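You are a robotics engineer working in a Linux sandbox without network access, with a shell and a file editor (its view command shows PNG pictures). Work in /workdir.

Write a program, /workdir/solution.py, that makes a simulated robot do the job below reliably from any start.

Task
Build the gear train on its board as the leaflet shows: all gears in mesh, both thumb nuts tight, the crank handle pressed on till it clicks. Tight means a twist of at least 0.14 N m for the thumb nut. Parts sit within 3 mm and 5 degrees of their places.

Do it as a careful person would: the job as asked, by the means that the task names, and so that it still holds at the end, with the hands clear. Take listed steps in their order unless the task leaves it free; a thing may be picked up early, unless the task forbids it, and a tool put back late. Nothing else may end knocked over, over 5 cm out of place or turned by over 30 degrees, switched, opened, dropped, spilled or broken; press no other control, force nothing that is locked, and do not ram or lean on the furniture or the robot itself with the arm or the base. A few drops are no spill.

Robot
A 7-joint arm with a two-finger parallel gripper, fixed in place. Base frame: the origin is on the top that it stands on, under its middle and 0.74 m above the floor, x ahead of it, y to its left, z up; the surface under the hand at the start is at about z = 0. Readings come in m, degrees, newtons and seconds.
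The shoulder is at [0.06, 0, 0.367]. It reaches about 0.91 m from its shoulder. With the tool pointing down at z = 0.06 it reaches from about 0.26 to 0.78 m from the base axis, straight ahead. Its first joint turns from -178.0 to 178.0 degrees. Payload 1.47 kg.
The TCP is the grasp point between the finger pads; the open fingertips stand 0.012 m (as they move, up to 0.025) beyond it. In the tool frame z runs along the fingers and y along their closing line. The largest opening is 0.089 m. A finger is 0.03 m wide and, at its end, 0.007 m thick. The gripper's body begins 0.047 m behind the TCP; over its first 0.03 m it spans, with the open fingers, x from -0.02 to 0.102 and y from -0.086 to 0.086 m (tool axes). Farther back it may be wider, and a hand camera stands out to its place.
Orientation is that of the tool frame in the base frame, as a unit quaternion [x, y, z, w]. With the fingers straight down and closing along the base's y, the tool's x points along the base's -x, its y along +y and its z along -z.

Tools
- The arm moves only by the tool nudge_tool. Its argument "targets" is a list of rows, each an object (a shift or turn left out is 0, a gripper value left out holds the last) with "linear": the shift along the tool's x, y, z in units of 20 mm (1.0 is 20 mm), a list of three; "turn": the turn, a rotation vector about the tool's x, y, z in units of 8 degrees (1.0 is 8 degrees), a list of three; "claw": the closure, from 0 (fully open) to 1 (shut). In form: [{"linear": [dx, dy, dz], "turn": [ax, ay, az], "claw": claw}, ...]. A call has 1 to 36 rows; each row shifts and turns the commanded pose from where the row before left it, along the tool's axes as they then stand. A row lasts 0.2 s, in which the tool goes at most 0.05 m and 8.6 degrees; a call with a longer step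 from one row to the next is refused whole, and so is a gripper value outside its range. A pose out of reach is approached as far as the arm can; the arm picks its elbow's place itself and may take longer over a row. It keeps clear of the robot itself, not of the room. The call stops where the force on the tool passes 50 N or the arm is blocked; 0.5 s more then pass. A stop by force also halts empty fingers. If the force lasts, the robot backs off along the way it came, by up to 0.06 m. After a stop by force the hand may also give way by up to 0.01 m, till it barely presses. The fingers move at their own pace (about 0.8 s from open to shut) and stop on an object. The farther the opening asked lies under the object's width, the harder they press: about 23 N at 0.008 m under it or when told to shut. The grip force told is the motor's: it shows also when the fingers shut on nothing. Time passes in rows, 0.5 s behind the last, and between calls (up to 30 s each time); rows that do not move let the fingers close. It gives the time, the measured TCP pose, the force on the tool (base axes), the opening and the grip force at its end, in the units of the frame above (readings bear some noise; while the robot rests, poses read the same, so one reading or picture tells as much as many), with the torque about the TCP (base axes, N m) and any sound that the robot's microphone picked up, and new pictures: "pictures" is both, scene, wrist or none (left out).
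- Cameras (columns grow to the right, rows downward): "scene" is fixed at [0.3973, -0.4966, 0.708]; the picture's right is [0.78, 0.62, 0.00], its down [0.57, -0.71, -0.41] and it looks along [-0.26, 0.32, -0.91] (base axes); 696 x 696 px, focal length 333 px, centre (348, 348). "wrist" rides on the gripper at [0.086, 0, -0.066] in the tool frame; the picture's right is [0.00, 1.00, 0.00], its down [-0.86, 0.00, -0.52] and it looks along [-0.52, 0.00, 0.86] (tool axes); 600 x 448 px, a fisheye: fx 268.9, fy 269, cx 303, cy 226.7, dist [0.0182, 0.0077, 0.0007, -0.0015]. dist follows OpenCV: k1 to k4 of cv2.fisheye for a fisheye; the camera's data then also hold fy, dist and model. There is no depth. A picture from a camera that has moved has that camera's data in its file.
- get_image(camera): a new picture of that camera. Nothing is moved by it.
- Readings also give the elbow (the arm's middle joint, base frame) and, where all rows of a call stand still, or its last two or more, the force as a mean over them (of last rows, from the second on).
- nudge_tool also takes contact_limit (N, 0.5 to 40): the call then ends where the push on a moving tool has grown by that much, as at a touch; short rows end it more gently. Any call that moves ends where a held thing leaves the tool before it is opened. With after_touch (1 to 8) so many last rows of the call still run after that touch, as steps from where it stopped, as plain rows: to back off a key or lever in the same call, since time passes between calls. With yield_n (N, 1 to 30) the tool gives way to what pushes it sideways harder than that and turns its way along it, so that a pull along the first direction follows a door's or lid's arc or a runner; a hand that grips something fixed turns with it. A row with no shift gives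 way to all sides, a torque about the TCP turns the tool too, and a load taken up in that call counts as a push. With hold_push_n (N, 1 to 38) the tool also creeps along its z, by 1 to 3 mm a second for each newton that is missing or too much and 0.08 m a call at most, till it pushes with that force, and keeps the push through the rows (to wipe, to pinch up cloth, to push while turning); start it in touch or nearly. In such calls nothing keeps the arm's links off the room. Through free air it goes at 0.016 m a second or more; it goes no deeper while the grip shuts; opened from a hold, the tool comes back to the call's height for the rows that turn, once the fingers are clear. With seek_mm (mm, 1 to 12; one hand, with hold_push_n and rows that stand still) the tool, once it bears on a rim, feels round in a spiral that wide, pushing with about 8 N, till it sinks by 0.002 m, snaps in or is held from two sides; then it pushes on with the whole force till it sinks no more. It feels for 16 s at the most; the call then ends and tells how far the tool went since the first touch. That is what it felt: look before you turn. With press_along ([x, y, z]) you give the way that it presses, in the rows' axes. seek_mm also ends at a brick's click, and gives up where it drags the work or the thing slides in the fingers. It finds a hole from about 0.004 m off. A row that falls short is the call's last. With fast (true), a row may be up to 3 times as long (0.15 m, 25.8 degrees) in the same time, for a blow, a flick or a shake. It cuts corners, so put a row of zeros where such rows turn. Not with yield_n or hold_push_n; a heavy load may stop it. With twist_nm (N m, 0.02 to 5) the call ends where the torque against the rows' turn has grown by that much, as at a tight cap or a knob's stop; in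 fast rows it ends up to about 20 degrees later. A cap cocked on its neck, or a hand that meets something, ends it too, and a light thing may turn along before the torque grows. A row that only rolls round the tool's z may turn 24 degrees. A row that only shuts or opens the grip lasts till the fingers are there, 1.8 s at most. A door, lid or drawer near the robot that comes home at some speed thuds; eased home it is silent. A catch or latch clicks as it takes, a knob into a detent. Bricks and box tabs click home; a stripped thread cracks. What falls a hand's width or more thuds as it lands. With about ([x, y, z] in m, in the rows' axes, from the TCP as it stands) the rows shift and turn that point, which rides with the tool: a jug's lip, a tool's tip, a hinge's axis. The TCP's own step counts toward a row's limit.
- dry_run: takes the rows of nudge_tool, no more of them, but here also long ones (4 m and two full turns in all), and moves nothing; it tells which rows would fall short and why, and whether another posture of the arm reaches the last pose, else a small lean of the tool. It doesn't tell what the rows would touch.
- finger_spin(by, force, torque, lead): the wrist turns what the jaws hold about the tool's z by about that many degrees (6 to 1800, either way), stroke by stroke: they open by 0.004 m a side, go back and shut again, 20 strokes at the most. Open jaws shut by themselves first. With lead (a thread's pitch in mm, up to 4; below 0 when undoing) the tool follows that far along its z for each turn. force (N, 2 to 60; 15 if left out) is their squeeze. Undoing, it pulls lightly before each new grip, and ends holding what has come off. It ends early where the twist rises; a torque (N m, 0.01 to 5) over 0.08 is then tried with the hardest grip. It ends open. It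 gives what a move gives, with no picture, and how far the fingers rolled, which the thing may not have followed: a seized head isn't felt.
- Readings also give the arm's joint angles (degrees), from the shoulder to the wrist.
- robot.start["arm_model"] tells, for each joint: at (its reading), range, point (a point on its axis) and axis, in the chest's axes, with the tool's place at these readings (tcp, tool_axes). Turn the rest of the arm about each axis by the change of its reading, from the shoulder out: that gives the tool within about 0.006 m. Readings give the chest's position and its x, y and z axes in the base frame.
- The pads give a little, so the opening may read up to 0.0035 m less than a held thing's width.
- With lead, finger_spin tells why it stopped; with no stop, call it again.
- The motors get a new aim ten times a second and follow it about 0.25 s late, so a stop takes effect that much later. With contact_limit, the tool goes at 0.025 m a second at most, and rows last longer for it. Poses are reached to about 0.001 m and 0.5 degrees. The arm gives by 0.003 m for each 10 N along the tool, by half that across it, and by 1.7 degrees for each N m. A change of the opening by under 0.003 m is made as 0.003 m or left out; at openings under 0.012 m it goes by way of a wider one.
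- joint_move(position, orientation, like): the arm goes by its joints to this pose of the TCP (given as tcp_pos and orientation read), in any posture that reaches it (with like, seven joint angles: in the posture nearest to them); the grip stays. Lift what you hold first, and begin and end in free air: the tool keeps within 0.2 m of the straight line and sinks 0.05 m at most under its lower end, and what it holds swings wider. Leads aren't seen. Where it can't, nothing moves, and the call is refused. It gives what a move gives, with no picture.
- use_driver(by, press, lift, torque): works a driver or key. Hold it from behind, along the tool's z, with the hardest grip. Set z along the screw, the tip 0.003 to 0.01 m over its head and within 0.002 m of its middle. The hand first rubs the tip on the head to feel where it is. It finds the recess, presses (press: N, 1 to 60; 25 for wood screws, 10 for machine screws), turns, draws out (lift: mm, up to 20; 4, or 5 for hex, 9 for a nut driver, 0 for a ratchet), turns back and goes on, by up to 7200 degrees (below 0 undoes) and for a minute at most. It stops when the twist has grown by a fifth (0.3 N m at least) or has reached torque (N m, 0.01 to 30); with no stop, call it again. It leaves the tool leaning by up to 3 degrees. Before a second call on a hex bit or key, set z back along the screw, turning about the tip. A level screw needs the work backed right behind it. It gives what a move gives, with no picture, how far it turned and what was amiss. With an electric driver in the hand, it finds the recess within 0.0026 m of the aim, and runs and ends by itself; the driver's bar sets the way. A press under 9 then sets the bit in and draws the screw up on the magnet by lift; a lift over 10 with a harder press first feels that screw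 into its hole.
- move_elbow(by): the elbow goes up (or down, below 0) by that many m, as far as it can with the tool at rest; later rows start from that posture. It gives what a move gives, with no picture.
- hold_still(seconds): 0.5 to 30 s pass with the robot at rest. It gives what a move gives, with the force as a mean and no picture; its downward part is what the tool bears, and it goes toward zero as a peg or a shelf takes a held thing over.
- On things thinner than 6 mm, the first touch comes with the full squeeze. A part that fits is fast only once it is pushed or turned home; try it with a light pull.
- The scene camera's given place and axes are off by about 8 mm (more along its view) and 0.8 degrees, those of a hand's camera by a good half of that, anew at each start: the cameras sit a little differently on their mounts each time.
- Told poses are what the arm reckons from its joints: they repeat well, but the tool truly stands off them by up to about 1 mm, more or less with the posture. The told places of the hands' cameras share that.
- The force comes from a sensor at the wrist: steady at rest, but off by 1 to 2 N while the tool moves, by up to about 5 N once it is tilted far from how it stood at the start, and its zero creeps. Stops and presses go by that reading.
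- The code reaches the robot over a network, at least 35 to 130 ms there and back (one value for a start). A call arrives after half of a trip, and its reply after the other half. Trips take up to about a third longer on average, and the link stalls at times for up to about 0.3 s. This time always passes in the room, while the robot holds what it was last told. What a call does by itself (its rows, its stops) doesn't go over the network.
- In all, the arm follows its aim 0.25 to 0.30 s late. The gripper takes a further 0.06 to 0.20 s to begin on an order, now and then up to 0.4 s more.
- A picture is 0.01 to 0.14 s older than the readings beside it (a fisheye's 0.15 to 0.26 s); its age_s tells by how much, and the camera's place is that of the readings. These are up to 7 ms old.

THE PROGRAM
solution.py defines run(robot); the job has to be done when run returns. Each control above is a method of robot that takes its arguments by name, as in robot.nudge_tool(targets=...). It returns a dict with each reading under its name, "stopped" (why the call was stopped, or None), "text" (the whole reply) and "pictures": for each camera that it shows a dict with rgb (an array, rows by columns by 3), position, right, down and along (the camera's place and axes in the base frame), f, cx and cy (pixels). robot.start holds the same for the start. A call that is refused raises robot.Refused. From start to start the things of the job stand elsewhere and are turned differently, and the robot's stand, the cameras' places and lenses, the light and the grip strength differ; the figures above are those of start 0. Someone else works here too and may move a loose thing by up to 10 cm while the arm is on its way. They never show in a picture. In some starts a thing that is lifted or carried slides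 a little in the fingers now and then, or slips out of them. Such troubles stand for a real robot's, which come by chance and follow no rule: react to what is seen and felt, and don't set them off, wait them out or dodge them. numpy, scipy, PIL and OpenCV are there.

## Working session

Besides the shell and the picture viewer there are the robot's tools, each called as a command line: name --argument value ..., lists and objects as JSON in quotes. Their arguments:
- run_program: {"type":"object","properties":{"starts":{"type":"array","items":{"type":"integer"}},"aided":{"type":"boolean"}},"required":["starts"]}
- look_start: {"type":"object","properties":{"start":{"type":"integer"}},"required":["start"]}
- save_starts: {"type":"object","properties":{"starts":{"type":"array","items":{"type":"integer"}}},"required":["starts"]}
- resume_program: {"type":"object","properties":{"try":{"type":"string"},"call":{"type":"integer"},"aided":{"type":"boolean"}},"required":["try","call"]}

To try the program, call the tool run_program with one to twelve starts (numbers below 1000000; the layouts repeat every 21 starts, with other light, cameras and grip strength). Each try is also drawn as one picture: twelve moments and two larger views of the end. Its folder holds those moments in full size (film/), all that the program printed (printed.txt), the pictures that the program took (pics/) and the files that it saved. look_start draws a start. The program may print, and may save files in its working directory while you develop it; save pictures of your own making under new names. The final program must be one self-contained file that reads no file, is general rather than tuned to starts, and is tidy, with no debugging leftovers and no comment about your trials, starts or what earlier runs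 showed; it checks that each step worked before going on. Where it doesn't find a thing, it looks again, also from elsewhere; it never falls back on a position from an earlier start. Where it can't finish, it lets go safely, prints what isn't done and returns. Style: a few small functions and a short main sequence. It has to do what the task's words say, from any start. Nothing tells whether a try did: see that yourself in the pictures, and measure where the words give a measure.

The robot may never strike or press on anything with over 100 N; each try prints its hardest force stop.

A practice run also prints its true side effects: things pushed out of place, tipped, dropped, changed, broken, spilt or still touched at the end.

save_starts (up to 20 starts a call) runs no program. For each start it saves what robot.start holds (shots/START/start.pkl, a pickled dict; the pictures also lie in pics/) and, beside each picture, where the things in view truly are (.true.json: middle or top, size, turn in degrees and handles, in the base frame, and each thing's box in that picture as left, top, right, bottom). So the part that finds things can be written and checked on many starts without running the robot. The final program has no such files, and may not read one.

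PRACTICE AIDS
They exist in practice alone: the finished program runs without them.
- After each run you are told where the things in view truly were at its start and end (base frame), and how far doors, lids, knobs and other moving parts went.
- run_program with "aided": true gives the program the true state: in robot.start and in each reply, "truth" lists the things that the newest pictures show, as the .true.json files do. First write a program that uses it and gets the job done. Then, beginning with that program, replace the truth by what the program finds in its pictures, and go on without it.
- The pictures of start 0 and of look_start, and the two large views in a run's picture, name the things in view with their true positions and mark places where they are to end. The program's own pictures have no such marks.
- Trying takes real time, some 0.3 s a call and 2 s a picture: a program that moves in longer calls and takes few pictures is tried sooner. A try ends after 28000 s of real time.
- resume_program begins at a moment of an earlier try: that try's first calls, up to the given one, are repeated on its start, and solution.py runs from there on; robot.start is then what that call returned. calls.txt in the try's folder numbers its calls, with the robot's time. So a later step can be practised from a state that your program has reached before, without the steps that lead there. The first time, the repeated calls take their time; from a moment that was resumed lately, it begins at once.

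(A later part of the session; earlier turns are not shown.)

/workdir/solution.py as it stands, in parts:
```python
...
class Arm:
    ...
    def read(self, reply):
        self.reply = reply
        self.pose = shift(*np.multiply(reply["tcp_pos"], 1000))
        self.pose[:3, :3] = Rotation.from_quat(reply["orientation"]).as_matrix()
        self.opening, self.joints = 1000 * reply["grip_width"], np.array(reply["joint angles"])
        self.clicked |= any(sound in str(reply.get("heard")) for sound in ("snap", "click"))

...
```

run_program --starts '[190,191,192,193,194,195,196,197,198,199,200,201]'

```text
start 190: the program ran to its end; ended at 1301 s after 694 calls; force stops 0; side effects: none; picture: runs/053_start190/film.png
truly, at the start (base frame, m): drive pinion middle [0.436, 0.17, 0.029], turned 31.0 degrees; double gear middle [0.109, 0.474, 0.011], turned -3.0 degrees; double gear middle [0.333, 0.229, 0.011], turned -59.0 degrees; double gear middle [0.036, 0.344, 0.011], turned -43.0 degrees; output gear middle [0.165, 0.299, 0.012], turned -1.0 degrees; short spacer middle [0.414, 0.121, 0.006], turned -77.0 degrees; short spacer middle [0.469, 0.108, 0.006], turned 106.0 degrees; medium spacer middle [0.526, -0.378, 0.012], turned 138.0 degrees; medium spacer middle [0.641, -0.268, 0.012], turned 176.0 degrees; long spacer middle [0.504, -0.208, 0.017], turned 7.0 degrees; bridge bar middle [0.644, -0.035, 0.005], turned -39.0 degrees; hand crank middle [0.683, -0.151, 0.011], turned -78.0 degrees; output pointer middle [0.807, -0.256, 0.005], turned 79.0 degrees; thumb nut middle [0.536, 0.043, 0.007], turned -59.0 degrees; thumb nut middle [0.58, -0.168, 0.007], turned 144.0 degrees; crank handle middle [0.563, -0.062, 0.009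], turned 139.0 degrees
truly, at the end (base frame, m): drive pinion middle [0.251, 0.117, 0.05], turned 17.0 degrees; double gear middle [0.288, 0.08, 0.032], turned -124.0 degrees; double gear middle [0.325, 0.043, 0.043], turned -128.0 degrees; double gear middle [0.362, 0.005, 0.055], turned -151.0 degrees; output gear middle [0.4, -0.032, 0.067], turned -45.0 degrees; medium spacer middle [0.288, 0.08, 0.055], turned -110.0 degrees; bridge bar middle [0.325, 0.042, 0.071], turned -45.0 degrees; hand crank middle [0.242, 0.125, 0.079], turned 137.0 degrees; output pointer middle [0.408, -0.04, 0.073], turned -44.0 degrees; thumb nut middle [0.288, 0.08, 0.084], turned -37.0 degrees; thumb nut middle [0.363, 0.005, 0.084], turned -157.0 degrees; crank handle middle [0.229, 0.137, 0.09], turned 62.0 degrees; gear train leaflet middle [0.551, 0.268, 0.133], turned -45.0 degrees
The gear train is built.

start 191: the program ran to its end; ended at 1338 s after 732 calls; force stops 0; side effects: none; picture: runs/053_start191/film.png
truly, at the start (base frame, m): drive pinion middle [0.373, -0.166, 0.029], turned -30.0 degrees; double gear middle [0.488, 0.08, 0.011], turned -105.0 degrees; double gear middle [0.2, -0.058, 0.011], turned -39.0 degrees; double gear middle [0.269, 0.083, 0.011], turned -21.0 degrees; output gear middle [0.338, -0.041, 0.012], turned -75.0 degrees; short spacer middle [0.281, -0.585, 0.006], turned 176.0 degrees; short spacer middle [0.233, -0.659, 0.006], turned 76.0 degrees; medium spacer middle [0.151, -0.305, 0.012], turned -170.0 degrees; medium spacer middle [0.299, -0.544, 0.012], turned -128.0 degrees; long spacer middle [0.434, -0.382, 0.017], turned -26.0 degrees; bridge bar middle [0.12, -0.491, 0.005], turned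 -96.0 degrees; hand crank middle [0.186, -0.58, 0.011], turned 153.0 degrees; output pointer middle [0.435, -0.708, 0.005], turned -110.0 degrees; thumb nut middle [0.399, -0.258, 0.007], turned -34.0 degrees; thumb nut middle [0.559, -0.587, 0.007], turned 100.0 degrees; crank handle middle [0.424, -0.483, 0.009], turned 143.0 degrees
truly, at the end (base frame, m): drive pinion middle [0.26, -0.194, 0.05], turned -32.0 degrees; double gear middle [0.26, -0.247, 0.032], turned -166.0 degrees; double gear middle [0.26, -0.3, 0.043], turned -79.0 degrees; double gear middle [0.26, -0.352, 0.055], turned -76.0 degrees; output gear middle [0.26, -0.405, 0.067], turned -150.0 degrees; bridge bar middle [0.26, -0.3, 0.071], turned -90.0 degrees; hand crank middle [0.26, -0.182, 0.079], turned 88.0 degrees; output pointer middle [0.26, -0.417, 0.073], turned -91.0 degrees; thumb nut middle [0.26, -0.247, 0.084], turned -22.0 degrees; thumb nut middle [0.26, -0.353, 0.084], turned 38.0 degrees; crank handle middle [0.261, -0.165, 0.09], turned 7.0 degrees; gear train leaflet middle [0.579, -0.314, 0.133], turned -89.0 degrees
The gear train is built.

start 192: the program ran to its end; ended at 1254 s after 690 calls; force stops 0; side effects: none; picture: runs/053_start192/film.png
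truly, at the start (base frame, m): drive pinion middle [0.339, -0.072, 0.029], turned 83.0 degrees; double gear middle [0.398, 0.202, 0.011], turned 44.0 degrees; double gear middle [0.2, 0.056, 0.011], turned -48.0 degrees; double gear middle [0.263, 0.213, 0.011], turned 10.0 degrees; output gear middle [0.39, 0.053, 0.012], turned -93.0 degrees; short spacer middle [0.238, -0.455, 0.006], turned 3.0 degrees; short spacer middle [0.213, -0.402, 0.006], turned -77.0 degrees; medium spacer middle [0.312, -0.729, 0.012], turned 134.0 degrees; medium spacer middle [0.372, -0.497, 0.012], turned 54.0 degrees; long spacer middle [0.033, -0.233, 0.017], turned -22.0 degrees; bridge bar middle [0.345, -0.356, 0.005], turned 42.0 degrees; hand crank middle [0.313, -0.503, 0.011], turned 119.0 degrees; output pointer middle [0.052, -0.461, 0.005], turned 156.0 degrees; thumb nut middle [0.311, -0.148, 0.007], turned -131.0 degrees; thumb nut middle [0.207, -0.597, 0.007], turned -115.0 degrees; crank handle middle [0.42, -0.654, 0.009], turned -141.0 degrees
truly, at the end (base frame, m): drive pinion middle [0.21, -0.095, 0.05], turned 88.0 degrees; double gear middle [0.21, -0.147, 0.032], turned -47.0 degrees; double gear middle [0.21, -0.2, 0.043], turned -173.0 degrees; double gear middle [0.21, -0.253, 0.055], turned -75.0 degrees; output gear middle [0.21, -0.305, 0.067], turned 150.0 degrees; medium spacer middle [0.21, -0.147, 0.055], turned -92.0 degrees; bridge bar middle [0.21, -0.2, 0.071], turned 90.0 degrees; hand crank middle [0.211, -0.082, 0.079], turned 88.0 degrees; output pointer middle [0.21, -0.317, 0.073], turned -90.0 degrees; thumb nut middle [0.21, -0.147, 0.084], turned -142.0 degrees; thumb nut middle [0.21, -0.253, 0.084], turned -142.0 degrees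; crank handle middle [0.211, -0.065, 0.09], turned 100.0 degrees; gear train leaflet middle [0.521, -0.243, 0.133], turned -89.0 degrees
The gear train is built.

start 193: the program ran to its end; ended at 1345 s after 739 calls; force stops 0; side effects: none; picture: runs/053_start193/film.png
truly, at the start (base frame, m): drive pinion middle [0.372, -0.066, 0.029], turned -37.0 degrees; double gear middle [0.463, 0.185, 0.011], turned 167.0 degrees; double gear middle [0.215, 0.096, 0.011], turned -50.0 degrees; double gear middle [0.169, 0.222, 0.011], turned -58.0 degrees; output gear middle [0.401, 0.032, 0.012], turned -130.0 degrees; short spacer middle [0.281, -0.398, 0.006], turned -172.0 degrees; short spacer middle [0.194, -0.53, 0.006], turned -98.0 degrees; medium spacer middle [0.403, -0.428, 0.012], turned -76.0 degrees; medium spacer middle [0.198, -0.667, 0.012], turned -79.0 degrees; long spacer middle [0.154, -0.265, 0.017], turned 5.0 degrees; bridge bar middle [0.406, -0.234, 0.005], turned -54.0 degrees; hand crank middle [0.007, -0.277, 0.011], turned -172.0 degrees; output pointer middle [0.222, -0.739, 0.005], turned -71.0 degrees; thumb nut middle [0.348, -0.46, 0.007], turned -26.0 degrees; thumb nut middle [0.413, -0.334, 0.007], turned 130.0 degrees; crank handle middle [0.212, -0.43, 0.009], turned -90.0 degrees
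truly, at the end (base frame, m): drive pinion middle [0.26, -0.094, 0.05], turned -29.0 degrees; double gear middle [0.26, -0.147, 0.032], turned 71.0 degrees; double gear middle [0.26, -0.2, 0.043], turned 128.0 degrees; double gear middle [0.26, -0.252, 0.055], turned -135.0 degrees; output gear middle [0.26, -0.305, 0.067], turned 150.0 degrees; medium spacer middle [0.26, -0.147, 0.055], turned -65.0 degrees; bridge bar middle [0.26, -0.2, 0.071], turned -90.0 degrees; hand crank middle [0.26, -0.082, 0.079], turned 91.0 degrees; output pointer middle [0.26, -0.317, 0.073], turned -90.0 degrees; thumb nut middle [0.26, -0.253, 0.084], turned 39.0 degrees; thumb nut middle [0.26, -0.147, 0.084], turned 158.0 degrees; crank handle middle [0.26, -0.065, 0.09], turned 170.0 degrees; gear train leaflet middle [0.577, -0.213, 0.133], turned -91.0 degrees
The gear train is built.

start 194: the program ran to its end; ended at 1366 s after 729 calls; force stops 0; side effects: none; picture: runs/053_start194/film.png
truly, at the start (base frame, m): drive pinion middle [0.364, -0.352, 0.029], turned -10.0 degrees; double gear middle [0.395, 0.059, 0.011], turned -169.0 degrees; double gear middle [0.381, -0.124, 0.011], turned -8.0 degrees; double gear middle [0.27, 0.157, 0.011], turned -30.0 degrees; output gear middle [0.381, -0.241, 0.012], turned -168.0 degrees; short spacer middle [0.303, -0.758, 0.006], turned -14.0 degrees; short spacer middle [0.322, -0.58, 0.006], turned 120.0 degrees; medium spacer middle [0.251, -0.761, 0.012], turned 90.0 degrees; medium spacer middle [0.342, -0.69, 0.012], turned -17.0 degrees; long spacer middle [0.424, -0.32, 0.017], turned -64.0 degrees; bridge bar middle [0.153, -0.312, 0.005], turned 75.0 degrees; hand crank middle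 [0.351, -0.477, 0.011], turned 86.0 degrees; output pointer middle [0.395, -0.585, 0.005], turned -28.0 degrees; thumb nut middle [0.301, -0.529, 0.007], turned 128.0 degrees; thumb nut middle [0.267, -0.655, 0.007], turned 170.0 degrees; crank handle middle [0.176, -0.558, 0.009], turned -107.0 degrees
truly, at the end (base frame, m): drive pinion middle [0.26, -0.194, 0.05], turned 31.0 degrees; double gear middle [0.26, -0.247, 0.032], turned 132.0 degrees; double gear middle [0.26, -0.3, 0.043], turned -52.0 degrees; double gear middle [0.26, -0.352, 0.055], turned -136.0 degrees; output gear middle [0.26, -0.405, 0.067], turned 150.0 degrees; bridge bar middle [0.26, -0.3, 0.071], turned 90.0 degrees; hand crank middle [0.26, -0.182, 0.079], turned 91.0 degrees; output pointer middle [0.26, -0.417, 0.073], turned -90.0 degrees; thumb nut middle [0.26, -0.247, 0.084], turned 157.0 degrees; thumb nut middle [0.26, -0.353, 0.084], turned -140.0 degrees; crank handle middle [0.259, -0.165, 0.09], turned -67.0 degrees; gear train leaflet middle [0.578, -0.308, 0.133], turned -90.0 degrees
Setback: the blue gear is no longer where it was
The gear train is built.

start 195: the program ran to its end; ended at 1461 s after 776 calls; force stops 0; side effects: none; picture: runs/053_start195/film.png
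truly, at the start (base frame, m): drive pinion middle [0.373, 0.119, 0.029], turned -161.0 degrees; double gear middle [0.464, 0.278, 0.011], turned 116.0 degrees; double gear middle [0.17, 0.12, 0.011], turned -37.0 degrees; double gear middle [0.205, 0.289, 0.011], turned -55.0 degrees; output gear middle [0.406, 0.012, 0.012], turned 172.0 degrees; short spacer middle [0.383, -0.462, 0.006], turned 128.0 degrees; short spacer middle [0.39, -0.358, 0.006], turned -112.0 degrees; medium spacer middle [0.166, -0.103, 0.012], turned -110.0 degrees; medium spacer middle [0.139, -0.169, 0.012], turned -147.0 degrees; long spacer middle [0.364, -0.212, 0.017], turned -153.0 degrees; bridge bar middle [0.4, -0.289, 0.005], turned 24.0 degrees; hand crank middle [0.418, -0.098, 0.011], turned 164.0 degrees; output pointer middle [0.436, -0.182, 0.005], turned -97.0 degrees; thumb nut middle [0.395, -0.532, 0.007], turned -39.0 degrees; thumb nut middle [0.211, -0.444, 0.007], turned 113.0 degrees; crank handle middle [0.285, -0.383, 0.009], turned -68.0 degrees
truly, at the end (base frame, m): drive pinion middle [0.26, -0.044, 0.05], turned 150.0 degrees; double gear middle [0.26, -0.097, 0.032], turned 11.0 degrees; double gear middle [0.26, -0.15, 0.043], turned -53.0 degrees; double gear middle [0.26, -0.202, 0.055], turned 166.0 degrees; output gear middle [0.26, -0.255, 0.067], turned 150.0 degrees; medium spacer middle [0.26, -0.097, 0.055], turned -79.0 degrees; bridge bar middle [0.26, -0.15, 0.071], turned -90.0 degrees; hand crank middle [0.26, -0.032, 0.079], turned 90.0 degrees; output pointer middle [0.26, -0.267, 0.073], turned -90.0 degrees; thumb nut middle [0.26, -0.203, 0.084], turned -23.0 degrees; thumb nut middle [0.26, -0.097, 0.084], turned 157.0 degrees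; crank handle middle [0.26, -0.015, 0.09], turned -34.0 degrees; gear train leaflet middle [0.579, -0.15, 0.133], turned -90.0 degrees
Setback: the blue gear is not in the fingers
Setback: the bridge bar is not in the fingers
The gear train is built.

start 196: the program ran to its end; ended at 1438 s after 770 calls; force stops 0; side effects: none; picture: runs/053_start196/film.png
truly, at the start (base frame, m): drive pinion middle [0.379, 0.289, 0.029], turned 168.0 degrees; double gear middle [0.478, 0.708, 0.011], turned -32.0 degrees; double gear middle [0.173, 0.549, 0.011], turned -26.0 degrees; double gear middle [0.187, 0.71, 0.011], turned 37.0 degrees; output gear middle [0.417, 0.553, 0.012], turned -104.0 degrees; short spacer middle [0.26, -0.042, 0.006], turned 127.0 degrees; short spacer middle [0.442, 0.057, 0.006], turned 56.0 degrees; medium spacer middle [0.322, 0.067, 0.012], turned -120.0 degrees; medium spacer middle [0.373, 0.12, 0.012], turned 3.0 degrees; long spacer middle [0.429, -0.166, 0.017], turned -83.0 degrees; bridge bar middle [0.049, 0.273, 0.005], turned 22.0 degrees; hand crank middle [0.413, -0.099, 0.011], turned 109.0 degrees; output pointer middle [0.378, 0.222, 0.005], turned 130.0 degrees; thumb nut middle [0.207, 0.038, 0.007], turned -76.0 degrees; thumb nut middle [0.264, -0.165, 0.007], turned 106.0 degrees; crank handle middle [0.419, 0.154, 0.009], turned 144.0 degrees
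truly, at the end (base frame, m): drive pinion middle [0.26, 0.406, 0.05], turned -149.0 degrees; double gear middle [0.26, 0.353, 0.032], turned 11.0 degrees; double gear middle [0.26, 0.3, 0.043], turned -53.0 degrees; double gear middle [0.26, 0.247, 0.055], turned 45.0 degrees; output gear middle [0.26, 0.195, 0.067], turned -150.0 degrees; bridge bar middle [0.26, 0.3, 0.071], turned 90.0 degrees; hand crank middle [0.259, 0.418, 0.079], turned 91.0 degrees; output pointer middle [0.26, 0.183, 0.073], turned -90.0 degrees; thumb nut middle [0.26, 0.247, 0.084], turned -141.0 degrees; thumb nut middle [0.26, 0.353, 0.084], turned 150.0 degrees; crank handle middle [0.259, 0.435, 0.09], turned 13.0 degrees; gear train leaflet middle [0.579, 0.3, 0.133], turned -90.0 degrees
The gear train is built.

start 197: the program ran to its end; ended at 1347 s after 721 calls; force stops 0; side effects: none; picture: runs/053_start197/film.png
truly, at the start (base frame, m): drive pinion middle [0.354, 0.119, 0.029], turned -178.0 degrees; double gear middle [0.459, 0.275, 0.011], turned 9.0 degrees; double gear middle [0.234, 0.057, 0.011], turned -40.0 degrees; double gear middle [0.167, 0.228, 0.011], turned 103.0 degrees; output gear middle [0.395, 0.016, 0.012], turned -7.0 degrees; short spacer middle [0.216, -0.471, 0.006], turned -119.0 degrees; short spacer middle [0.445, -0.203, 0.006], turned -150.0 degrees; medium spacer middle [0.166, -0.218, 0.012], turned 174.0 degrees; medium spacer middle [0.27, -0.462, 0.012], turned 158.0 degrees; long spacer middle [0.126, -0.274, 0.017], turned -19.0 degrees; bridge bar middle [0.375, -0.235, 0.005], turned -60.0 degrees; hand crank middle [0.465, -0.566, 0.011], turned 86.0 degrees; output pointer middle [0.131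, -0.618, 0.005], turned -131.0 degrees; thumb nut middle [0.427, -0.334, 0.007], turned -91.0 degrees; thumb nut middle [0.271, -0.625, 0.007], turned -67.0 degrees; crank handle middle [0.382, -0.446, 0.009], turned 83.0 degrees
truly, at the end (base frame, m): drive pinion middle [0.26, -0.095, 0.05], turned 150.0 degrees; double gear middle [0.26, -0.147, 0.032], turned -108.0 degrees; double gear middle [0.26, -0.2, 0.043], turned -112.0 degrees; double gear middle [0.26, -0.253, 0.055], turned 45.0 degrees; output gear middle [0.26, -0.305, 0.067], turned -89.0 degrees; medium spacer middle [0.26, -0.148, 0.055], turned -171.0 degrees; bridge bar middle [0.26, -0.2, 0.071], turned -90.0 degrees; hand crank middle [0.26, -0.083, 0.079], turned 90.0 degrees; output pointer middle [0.26, -0.317, 0.073], turned -89.0 degrees; thumb nut middle [0.26, -0.147, 0.084], turned -22.0 degrees; thumb nut middle [0.26, -0.253, 0.084], turned -82.0 degrees; crank handle middle [0.26, -0.065, 0.09], turned 166.0 degrees; gear train leaflet middle [0.579, -0.199, 0.133], turned -89.0 degrees
Setback: the medium spacer is no longer where it was
The gear train is built.

start 198: the program ran to its end; ended at 1325 s after 704 calls; force stops 0; side effects: none; picture: runs/053_start198/film.png
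truly, at the start (base frame, m): drive pinion middle [0.302, 0.319, 0.029], turned 113.0 degrees; double gear middle [0.489, 0.3, 0.011], turned 29.0 degrees; double gear middle [0.25, 0.159, 0.011], turned -57.0 degrees; double gear middle [0.207, 0.314, 0.011], turned -161.0 degrees; output gear middle [0.415, 0.126, 0.012], turned -86.0 degrees; short spacer middle [0.388, -0.531, 0.006], turned 62.0 degrees; short spacer middle [0.42, -0.367, 0.006], turned 4.0 degrees; medium spacer middle [0.382, -0.161, 0.012], turned 82.0 degrees; medium spacer middle [0.428, -0.409, 0.012], turned 18.0 degrees; long spacer middle [0.308, -0.58, 0.017], turned -24.0 degrees; bridge bar middle [0.399, 0.026, 0.005], turned -22.0 degrees; hand crank middle [0.055, -0.466, 0.011], turned 17.0 degrees; output pointer middle [0.167, -0.361, 0.005], turned -9.0 degrees; thumb nut middle [0.396, -0.286, 0.007], turned 40.0 degrees; thumb nut middle [0.519, -0.54, 0.007], turned -132.0 degrees; crank handle middle [0.319, -0.353, 0.009], turned 146.0 degrees
truly, at the end (base frame, m): drive pinion middle [0.26, 0.005, 0.05], turned 90.0 degrees; double gear middle [0.26, -0.047, 0.032], turned -48.0 degrees; double gear middle [0.26, -0.1, 0.043], turned -113.0 degrees; double gear middle [0.26, -0.152, 0.055], turned 45.0 degrees; output gear middle [0.26, -0.205, 0.067], turned -150.0 degrees; short spacer middle [0.26, -0.1, 0.06], turned 62.0 degrees; medium spacer middle [0.26, -0.047, 0.055], turned 64.0 degrees; bridge bar middle [0.26, -0.1, 0.071], turned -90.0 degrees; hand crank middle [0.26, 0.018, 0.079], turned 90.0 degrees; output pointer middle [0.26, -0.217, 0.073], turned -90.0 degrees; thumb nut middle [0.26, -0.047, 0.084], turned 37.0 degrees; thumb nut middle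 [0.26, -0.153, 0.084], turned -83.0 degrees; crank handle middle [0.26, 0.035, 0.09], turned 161.0 degrees; gear train leaflet middle [0.579, -0.1, 0.133], turned -90.0 degrees
The gear train is built.

start 199: the program ran to its end; ended at 1329 s after 732 calls; force stops 0; side effects: none; picture: runs/053_start199/film.png
truly, at the start (base frame, m): drive pinion middle [0.366, -0.17, 0.029], turned -129.0 degrees; double gear middle [0.382, 0.124, 0.011], turned 103.0 degrees; double gear middle [0.19, 0.0, 0.011], turned -34.0 degrees; double gear middle [0.182, 0.205, 0.011], turned -99.0 degrees; output gear middle [0.343, -0.004, 0.012], turned 74.0 degrees; short spacer middle [0.389, -0.267, 0.006], turned 24.0 degrees; short spacer middle [0.33, -0.459, 0.006], turned 11.0 degrees; medium spacer middle [0.318, -0.221, 0.012], turned -178.0 degrees; medium spacer middle [0.107, -0.34, 0.012], turned -64.0 degrees; long spacer middle [0.07, -0.423, 0.017], turned -125.0 degrees; bridge bar middle [0.074, -0.231, 0.005], turned 64.0 degrees; hand crank middle [0.144, -0.6, 0.011], turned -68.0 degrees; output pointer middle [0.31, -0.577, 0.005], turned -129.0 degrees; thumb nut middle [0.314, -0.349, 0.007], turned 131.0 degrees; thumb nut middle [0.355, -0.697, 0.007], turned -8.0 degrees; crank handle middle [0.293, -0.423, 0.009], turned 85.0 degrees
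truly, at the end (base frame, m): drive pinion middle [0.21, -0.145, 0.05], turned -89.0 degrees; double gear middle [0.21, -0.197, 0.032], turned 11.0 degrees; double gear middle [0.21, -0.25, 0.043], turned -113.0 degrees; double gear middle [0.21, -0.303, 0.055], turned -135.0 degrees; output gear middle [0.21, -0.355, 0.067], turned -30.0 degrees; bridge bar middle [0.21, -0.25, 0.071], turned 90.0 degrees; hand crank middle [0.21, -0.132, 0.079], turned 91.0 degrees; output pointer middle [0.21, -0.367, 0.073], turned -90.0 degrees; thumb nut middle [0.21, -0.197, 0.084], turned 98.0 degrees; thumb nut middle [0.21, -0.303, 0.084], turned -22.0 degrees; crank handle middle [0.21, -0.115, 0.09], turned -32.0 degrees; gear train leaflet middle [0.524, -0.275, 0.133], turned -90.0 degrees
Setback: the green gear is no longer where it was
The gear train is built.

start 200: the program ran to its end; ended at 1475 s after 825 calls; force stops 0; side effects: none; picture: runs/053_start200/film.png
truly, at the start (base frame, m): drive pinion middle [0.316, 0.017, 0.029], turned -10.0 degrees; double gear middle [0.392, 0.142, 0.011], turned 96.0 degrees; double gear middle [0.192, 0.114, 0.011], turned 176.0 degrees; double gear middle [0.323, 0.277, 0.011], turned -47.0 degrees; output gear middle [0.405, -0.133, 0.012], turned 141.0 degrees; short spacer middle [0.36, -0.62, 0.006], turned -144.0 degrees; short spacer middle [0.08, -0.277, 0.006], turned 154.0 degrees; medium spacer middle [0.335, -0.246, 0.012], turned 45.0 degrees; medium spacer middle [0.345, -0.417, 0.012], turned 27.0 degrees; long spacer middle [0.417, -0.642, 0.017], turned 142.0 degrees; bridge bar middle [0.423, -0.269, 0.005], turned 68.0 degrees; hand crank middle [0.313, -0.719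, 0.011], turned 126.0 degrees; output pointer middle [0.222, -0.624, 0.005], turned -154.0 degrees; thumb nut middle [0.15, -0.544, 0.007], turned -156.0 degrees; thumb nut middle [0.235, -0.463, 0.007], turned -101.0 degrees; crank handle middle [0.372, -0.469, 0.009], turned -14.0 degrees
truly, at the end (base frame, m): drive pinion middle [0.26, -0.094, 0.05], turned -31.0 degrees; double gear middle [0.26, -0.147, 0.032], turned 12.0 degrees; double gear middle [0.26, -0.2, 0.043], turned 67.0 degrees; double gear middle [0.26, -0.253, 0.055], turned -135.0 degrees; output gear middle [0.26, -0.305, 0.067], turned 150.0 degrees; medium spacer middle [0.26, -0.147, 0.055], turned -15.0 degrees; bridge bar middle [0.26, -0.2, 0.071], turned 90.0 degrees; hand crank middle [0.26, -0.082, 0.079], turned 89.0 degrees; output pointer middle [0.26, -0.317, 0.073], turned -90.0 degrees; thumb nut middle [0.26, -0.253, 0.084], turned -81.0 degrees; thumb nut middle [0.26, -0.147, 0.084], turned -82.0 degrees; crank handle middle [0.261, -0.065, 0.09], turned -90.0 degrees; gear train leaflet middle [0.579, -0.2, 0.133], turned -90.0 degrees
Setback: the blue gear is not in the fingers
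The gear train is built.

start 201: the program ran to its end; ended at 1667 s after 903 calls; force stops 0; side effects: none; picture: runs/053_start201/film.png
truly, at the start (base frame, m): drive pinion middle [0.111, -0.311, 0.029], turned 13.0 degrees; double gear middle [0.391, 0.303, 0.011], turned 151.0 degrees; double gear middle [0.183, 0.062, 0.011], turned -45.0 degrees; double gear middle [0.25, 0.265, 0.011], turned -116.0 degrees; output gear middle [0.404, 0.078, 0.012], turned 102.0 degrees; short spacer middle [0.212, -0.573, 0.006], turned -2.0 degrees; short spacer middle [0.272, -0.453, 0.006], turned 41.0 degrees; medium spacer middle [0.429, -0.673, 0.012], turned -31.0 degrees; medium spacer middle [0.159, -0.303, 0.012], turned -172.0 degrees; long spacer middle [0.559, -0.418, 0.017], turned -120.0 degrees; bridge bar middle [0.393, -0.111, 0.005], turned -10.0 degrees; hand crank middle [0.337, -0.524, 0.011], turned -57.0 degrees; output pointer middle [0.338, -0.716, 0.005], turned 16.0 degrees; thumb nut middle [0.199, -0.466, 0.007], turned 51.0 degrees; thumb nut middle [0.031, -0.507, 0.007], turned 158.0 degrees; crank handle middle [0.52, -0.473, 0.009], turned -99.0 degrees
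truly, at the end (base frame, m): drive pinion middle [0.26, -0.095, 0.05], turned -89.0 degrees; double gear middle [0.26, -0.147, 0.032], turned 72.0 degrees; double gear middle [0.26, -0.2, 0.043], turned -172.0 degrees; double gear middle [0.26, -0.252, 0.055], turned 105.0 degrees; output gear middle [0.26, -0.305, 0.067], turned 29.0 degrees; medium spacer middle [0.26, -0.147, 0.055], turned -61.0 degrees; bridge bar middle [0.26, -0.2, 0.071], turned -90.0 degrees; hand crank middle [0.26, -0.082, 0.079], turned 90.0 degrees; output pointer middle [0.26, -0.317, 0.073], turned -91.0 degrees; thumb nut middle [0.26, -0.147, 0.084], turned 99.0 degrees; thumb nut middle [0.26, -0.253, 0.084], turned -141.0 degrees; crank handle middle [0.26, -0.065, 0.09], turned -16.0 degrees; gear train leaflet middle [0.575, -0.167, 0.133], turned -91.0 degrees
Setback: the pinion is not in the fingers
Setback: the blue gear is not in the fingers
Setback: the blue gear is not in the fingers
Setback: the red gear is not in the fingers
Setback: something is in the way of the bridge bar
The gear train is built.
```

```bash
cd /workdir && md5sum solution.py final_053.py && wc solution.py && ls runs | tail -15 && python -c "import ast;ast.parse(open('solution.py').read());print('ok')" && grep -n -i -E "open\(|pickle|truth|debug|DEV|imwrite|\.save\(" solution.py | head
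```

```text
78fe199fa5ab160d6265ee02d94cb045  solution.py
78fe199fa5ab160d6265ee02d94cb045  final_053.py
 1698 11095 86079 solution.py
052_start185
052_start186
052_start189
053_start190
053_start191
053_start192
053_start193
053_start194
053_start195
053_start196
053_start197
053_start198
053_start199
053_start200
053_start201
ok
```

```bash
cd /workdir && ls runs/053_start201 && cat runs/053_start201/printed.txt | head -80
```

```text
calls.txt
film
film.png
pics
printed.txt
solution.py
Setback: the pinion is not in the fingers
Setback: the blue gear is not in the fingers
Setback: the blue gear is not in the fingers
Setback: the red gear is not in the fingers
Setback: something is in the way of the bridge bar
The gear train is built.
```

View /workdir/runs/053_start201/film.png

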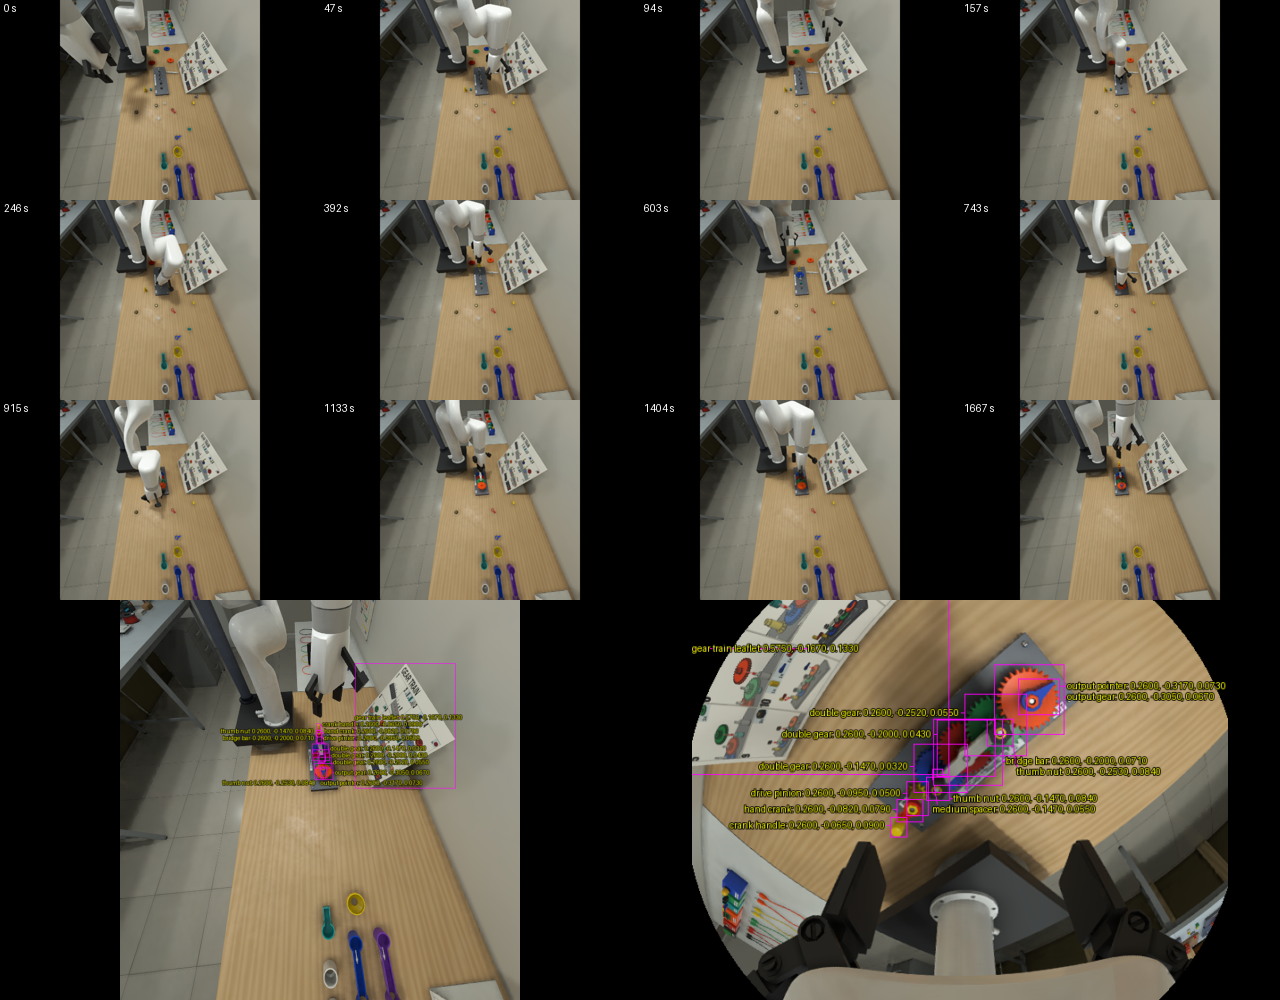

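```bash
cd /workdir && for d in runs/053_start*; do echo "== $d $(md5sum < $d/solution.py | cut -c1-8)"; cat $d/printed.txt; done; grep -n "in the way" solution.py
```

```text
== runs/053_start190 78fe199f
The gear train is built.
== runs/053_start191 78fe199f
The gear train is built.
== runs/053_start192 78fe199f
The gear train is built.
== runs/053_start193 78fe199f
The gear train is built.
== runs/053_start194 78fe199f
Setback: the blue gear is no longer where it was
The gear train is built.
== runs/053_start195 78fe199f
Setback: the blue gear is not in the fingers
Setback: the bridge bar is not in the fingers
The gear train is built.
== runs/053_start196 78fe199f
The gear train is built.
== runs/053_start197 78fe199f
Setback: the medium spacer is no longer where it was
The gear train is built.
== runs/053_start198 78fe199f
The gear train is built.
== runs/053_start199 78fe199f
Setback: the green gear is no longer where it was
The gear train is built.
== runs/053_start200 78fe199f
Setback: the blue gear is not in the fingers
The gear train is built.
== runs/053_start201 78fe199f
Setback: the pinion is not in the fingers
Setback: the blue gear is not in the fingers
Setback: the blue gear is not in the fingers
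Setback: the red gear is not in the fingers
Setback: something is in the way of the bridge bar
The gear train is built.
1310:        raise Trouble(f"something is in the way of the {part.kind.name}")
```

```bash
cd /workdir && sed -n 1280,1330p solution.py; head -5 runs/053_start201/calls.txt; wc -l runs/053_start201/calls.txt; grep -n -i -E "stop|touch|contact" runs/053_start201/calls.txt | cut -c1-220 | head -70; ls runs/053_start201/pics | wc -l
```

```text
        if share > 0.2:
            self.inside = inv(view.tool) @ base @ tail


def take(arm, planner, part, holds, goals, hover, drop, leans=LEANS):
    """Picks up a part so that it can go to one of the goals; tells whether the arm has a way to do that."""
    scene, top = planner.scene, np.vstack(part.kind.shape.corners(part.pose))[:, 2].max()
    scene.loose = [other for other in scene.loose if norm(other.middle - part.middle) > 15] + [part]
    for _ in range(40):
        grasp = planner.grasp(part, holds, goals, hover, drop, leans)
        if grasp is None:
            break
        above = shift(*part.frame[:3, 2] * max(top + 32 - grasp.entry[2, 3], 15)) @ grasp.entry
        way = between(above, grasp.entry, 2.5) + between(grasp.entry, grasp.tool, 2.5)
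        poses = passage(arm, scene, above, grasp.width + PLAY, then=way[::-6][::-1])
        if poses:
            travel(arm, scene, above, grasp.width + PLAY, poses=poses)
            pick(arm, scene, part, grasp, above, way)
            return True
        planner.known[planner.key(grasp.entry, grasp.width)] = np.inf
    return False


def pick(arm, scene, part, grasp, above, way):
    """Goes down the way from above, grips the part and lifts it."""
    arm.settle(above)
    slack = arm.goal @ inv(above)
    if not arm.follow([slack @ pose for pose in way], contact_limit=8) and norm((arm.pose - grasp.tool)[:3, 3]) > 2.5:
        scene.barred.append(grasp.entry)
        arm.follow([grasp.entry, above] if arm.pose[2, 3] < grasp.entry[2, 3] else [above])
        raise Trouble(f"something is in the way of the {part.kind.name}")
    arm.grip(0)
    scene.loose.remove(part)
    if arm.opening < 3:
        arm.move(above)
        raise Trouble(f"the {part.kind.name} is no longer where it was")
    inside = inv(arm.pose) @ part.pose
    inside[1, 3] = grasp.inside[1, 3]
    arm.held = Held(part.kind, inside, grasp.width)
    arm.follow(between(arm.goal, grasp.entry, 6) + between(grasp.entry, shift(z=12) @ grasp.entry, 6))
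    arm.held.check(arm)


def lower(arm, height, step=1.0):
    """Brings the held part's foot down to a height; gives what is left after a touch."""
    if (arm.pose @ arm.held.inside)[2, 3] > height:
        arm.rise(height - (arm.pose @ arm.held.inside)[2, 3], step, contact_limit=5 + step)
    left = (arm.pose @ arm.held.inside)[2, 3] - height
    arm.held.check(arm)
    return left

1 0.7 s dry_run
2 3.9 s nudge_tool
3 5.1 s move_elbow
4 6.1 s nudge_tool
5 6.2 s dry_run
903 runs/053_start201/calls.txt
210
```

```bash
cd /workdir && sed -n 1600,1698p solution.py; ls *.png | grep -i -E "leaf|sheet" | head
```

```text
    arm.move(tool, 2.5, contact_limit=8)
    arm.grip(0)
    arm.held = Held(nut.kind, inv(arm.pose) @ nut.pose, width)


def install(arm, scene, step, doubtful):
    """Puts a part on the board and checks it; one that sits too high is put on again, a nut is turned further."""
    mate = next((part for part in scene.built if part.kind.name == step.mate), None)
    if step.name in PLAYS:  # the pinion has turned with the other gears, the output gear hardly
        mate = inspect(arm, scene, mate, 60 if doubtful or step.mate == "pinion" else 10, 0.38)
        if not mate:
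            raise Trouble(f"the {step.mate} is no longer in its place")
    step, nut = step._replace(mate=mate), step.name == "thumb nut"
    fetch(arm, scene, step)
    for attempt in range(3):
        seat, felt = (seat, tighten(arm, seat)) if nut and attempt else put_on(arm, scene, step)
        release(arm, SHAFT_TOPS[step.shaft])
        part = Part(KINDS[step.name], seat)
        scene.built.append(part)
        found = inspect(arm, scene, part, 10 if felt and not nut else 60, 0.38 if felt else 0.5)
        found = found or (felt and step.name not in PLAYS and part)  # what went down a shaft cannot come off
        if found and found.frame[2, 3] < seat[2, 3] + 2.2 and (felt or not nut):
            part.frame = seat @ turn(z=heading(inv(seat) @ found.frame))
            return
        scene.built.remove(part)
        if found and nut:
            regrip(arm, scene, found)
        elif not (found and take_straight(arm, scene, step, found)):
            scene.fallen = found or part
            break
    raise Trouble(f"the {step.name} is not in its place")


def pressing_pose(arm, scene, name):
    """Finds the crank and the pose of the shut fingers just over its pin; without room for that, it is moved."""
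    for _ in range(3):
        crank = locate(arm, scene, KINDS[name])
        top = crank.frame @ shift(28, 0, WINDER.top + 6 + fingertip(0))
        cost, tool = Planner(scene).goal([top @ downward(yaw) for yaw in range(105, 256, 15)], np.eye(4), 17, 30, 0)
        if cost < 25 and not crank.lying:
            return crank, tool
        restand(arm, scene, crank)
    raise Trouble("there is no room round the crank")


def snap_on(arm, scene, step):
    """Sets the handle on the crank's pin, with the table to back the crank, and presses it till it clicks."""
    if not scene.handle_on:
        crank = pressing_pose(arm, scene, "crank")[0]
        step = step._replace(mate=crank)
        fetch(arm, scene, step)
        arm.clicked = False
        slide_down(arm, step, enter(arm, scene, step)[1] + 2)
        release(arm)
        scene.loose = [part for part in scene.loose if part.kind is not crank.kind]
        scene.loose.append(Part(KINDS["crank with handle"], crank.frame, score=0.6))
        scene.handle_on = True
    try:
        tool = pressing_pose(arm, scene, "crank with handle")[1]
    except Trouble:
        scene.handle_on = arm.clicked
        raise
    travel(arm, scene, shift(z=8) @ tool, 0, then=between(tool, shift(z=-10) @ tool))
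    for force in (24, 32, 40):
        if not arm.clicked:
            arm.settle(tool)
            arm.rise(-22, 0.7, contact_limit=force)
            arm.move(tool, 2)
    if not arm.clicked:
        raise Trouble("the handle does not click")


def persist(arm, scene, step):
    """Tries a step till it is done; tells whether it is."""
    for attempt in range(8):
        scene.barred = scene.barred if attempt % 4 else []
        try:
            if scene.fallen:
                retrieve(arm, scene)
            if step.name == "handle":
                snap_on(arm, scene, step)
            else:
                install(arm, scene, step, doubtful=attempt % 2 == 1)
            return True
        except (Trouble, arm.robot.Refused) as trouble:
            print(f"Setback: {trouble}")
            if arm.held:
                let_go(arm, scene)
    return False


def run(robot):
    arm, todo = Arm(robot), list(STEPS)
    with contextlib.suppress(Trouble, robot.Refused):
        scene = look_over(arm)
        while todo and persist(arm, scene, todo[0]):
            todo.pop(0)
        travel(arm, scene, scene.home(), 89)
    print("Not done: " + ", ".join(step.name for step in todo) if todo else "The gear train is built.")ls: cannot access '*.png': No such file or directory
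```

```bash
cd /workdir && grep -n -A22 "^STEPS" solution.py; find . -iname "*leaf*" | head -20; ls *.md notes* 2>/dev/null
```

```text
1419:STEPS = (Step("short spacer", 2, 21), Step("medium spacer", 3, 21), Step("long spacer", 4, 21),
1420-         Step("pinion", 0, 21), Step("blue gear", 1, 21, 42, "pinion"), Step("red gear", 2, 32.5, 37, "blue gear"),
1421-         Step("green gear", 3, 44, 15, "red gear"), Step("output gear", 4, 55.5, 0, "green gear"),
1422-         Step("medium spacer", 1, 43), Step("short spacer", 2, 54.5), Step("bridge bar", 2, 66),
1423-         Step("thumb nut", 1, 76.5), Step("thumb nut", 3, 76.5),
1424-         Step("handle", None, 9.8), Step("crank with handle", 0, 68, 180, "pinion"),
1425-         Step("pointer", 4, 67.5, 0, "output gear"))
1426-
1427-PLAYS = {"crank with handle": 30, "pointer": 3}  # how far they can be turned into line once they are on
1428-LEAD, TORQUE = 1.25, 0.2  # the thumb nuts' pitch, and the twist in N m that they are tightened to
1429-
1430-
1431-def seats(scene, step):
1432-    """The poses that the part may end in, and how far above them it starts to go on."""
1433-    if step.name == "handle":
1434-        return [step.mate.frame @ shift(28, 0, step.foot) @ turn(z=yaw) for yaw in range(0, 360, 15)], 12
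1435-    yaw, top = step.yaw, SHAFT_TOPS[1 if step.name == "bridge bar" else step.shaft]
1436-    if step.mate:
1437-        turned = heading(inv(scene.board) @ step.mate.pose)
1438-        if step.name.endswith("gear"):
1439-            yaw += wrap(6 - 0.4 * turned - yaw, 12)
1440-        else:
1441-            yaw, top = yaw + wrap(turned - yaw, 60), 79.5
./leaflets.pkl
```

```bash
cd /workdir; ls runs/053_start201/film start0/pics
```

```text
runs/053_start201/film:
00_0s.png
01_47s.png
02_94s.png
03_157s.png
04_246s.png
05_392s.png
06_603s.png
07_743s.png
08_915s.png
09_1133s.png
10_1404s.png
11_1667s.png

start0/pics:
000_scene.json
000_scene.png
000_wrist.json
000_wrist.png
```

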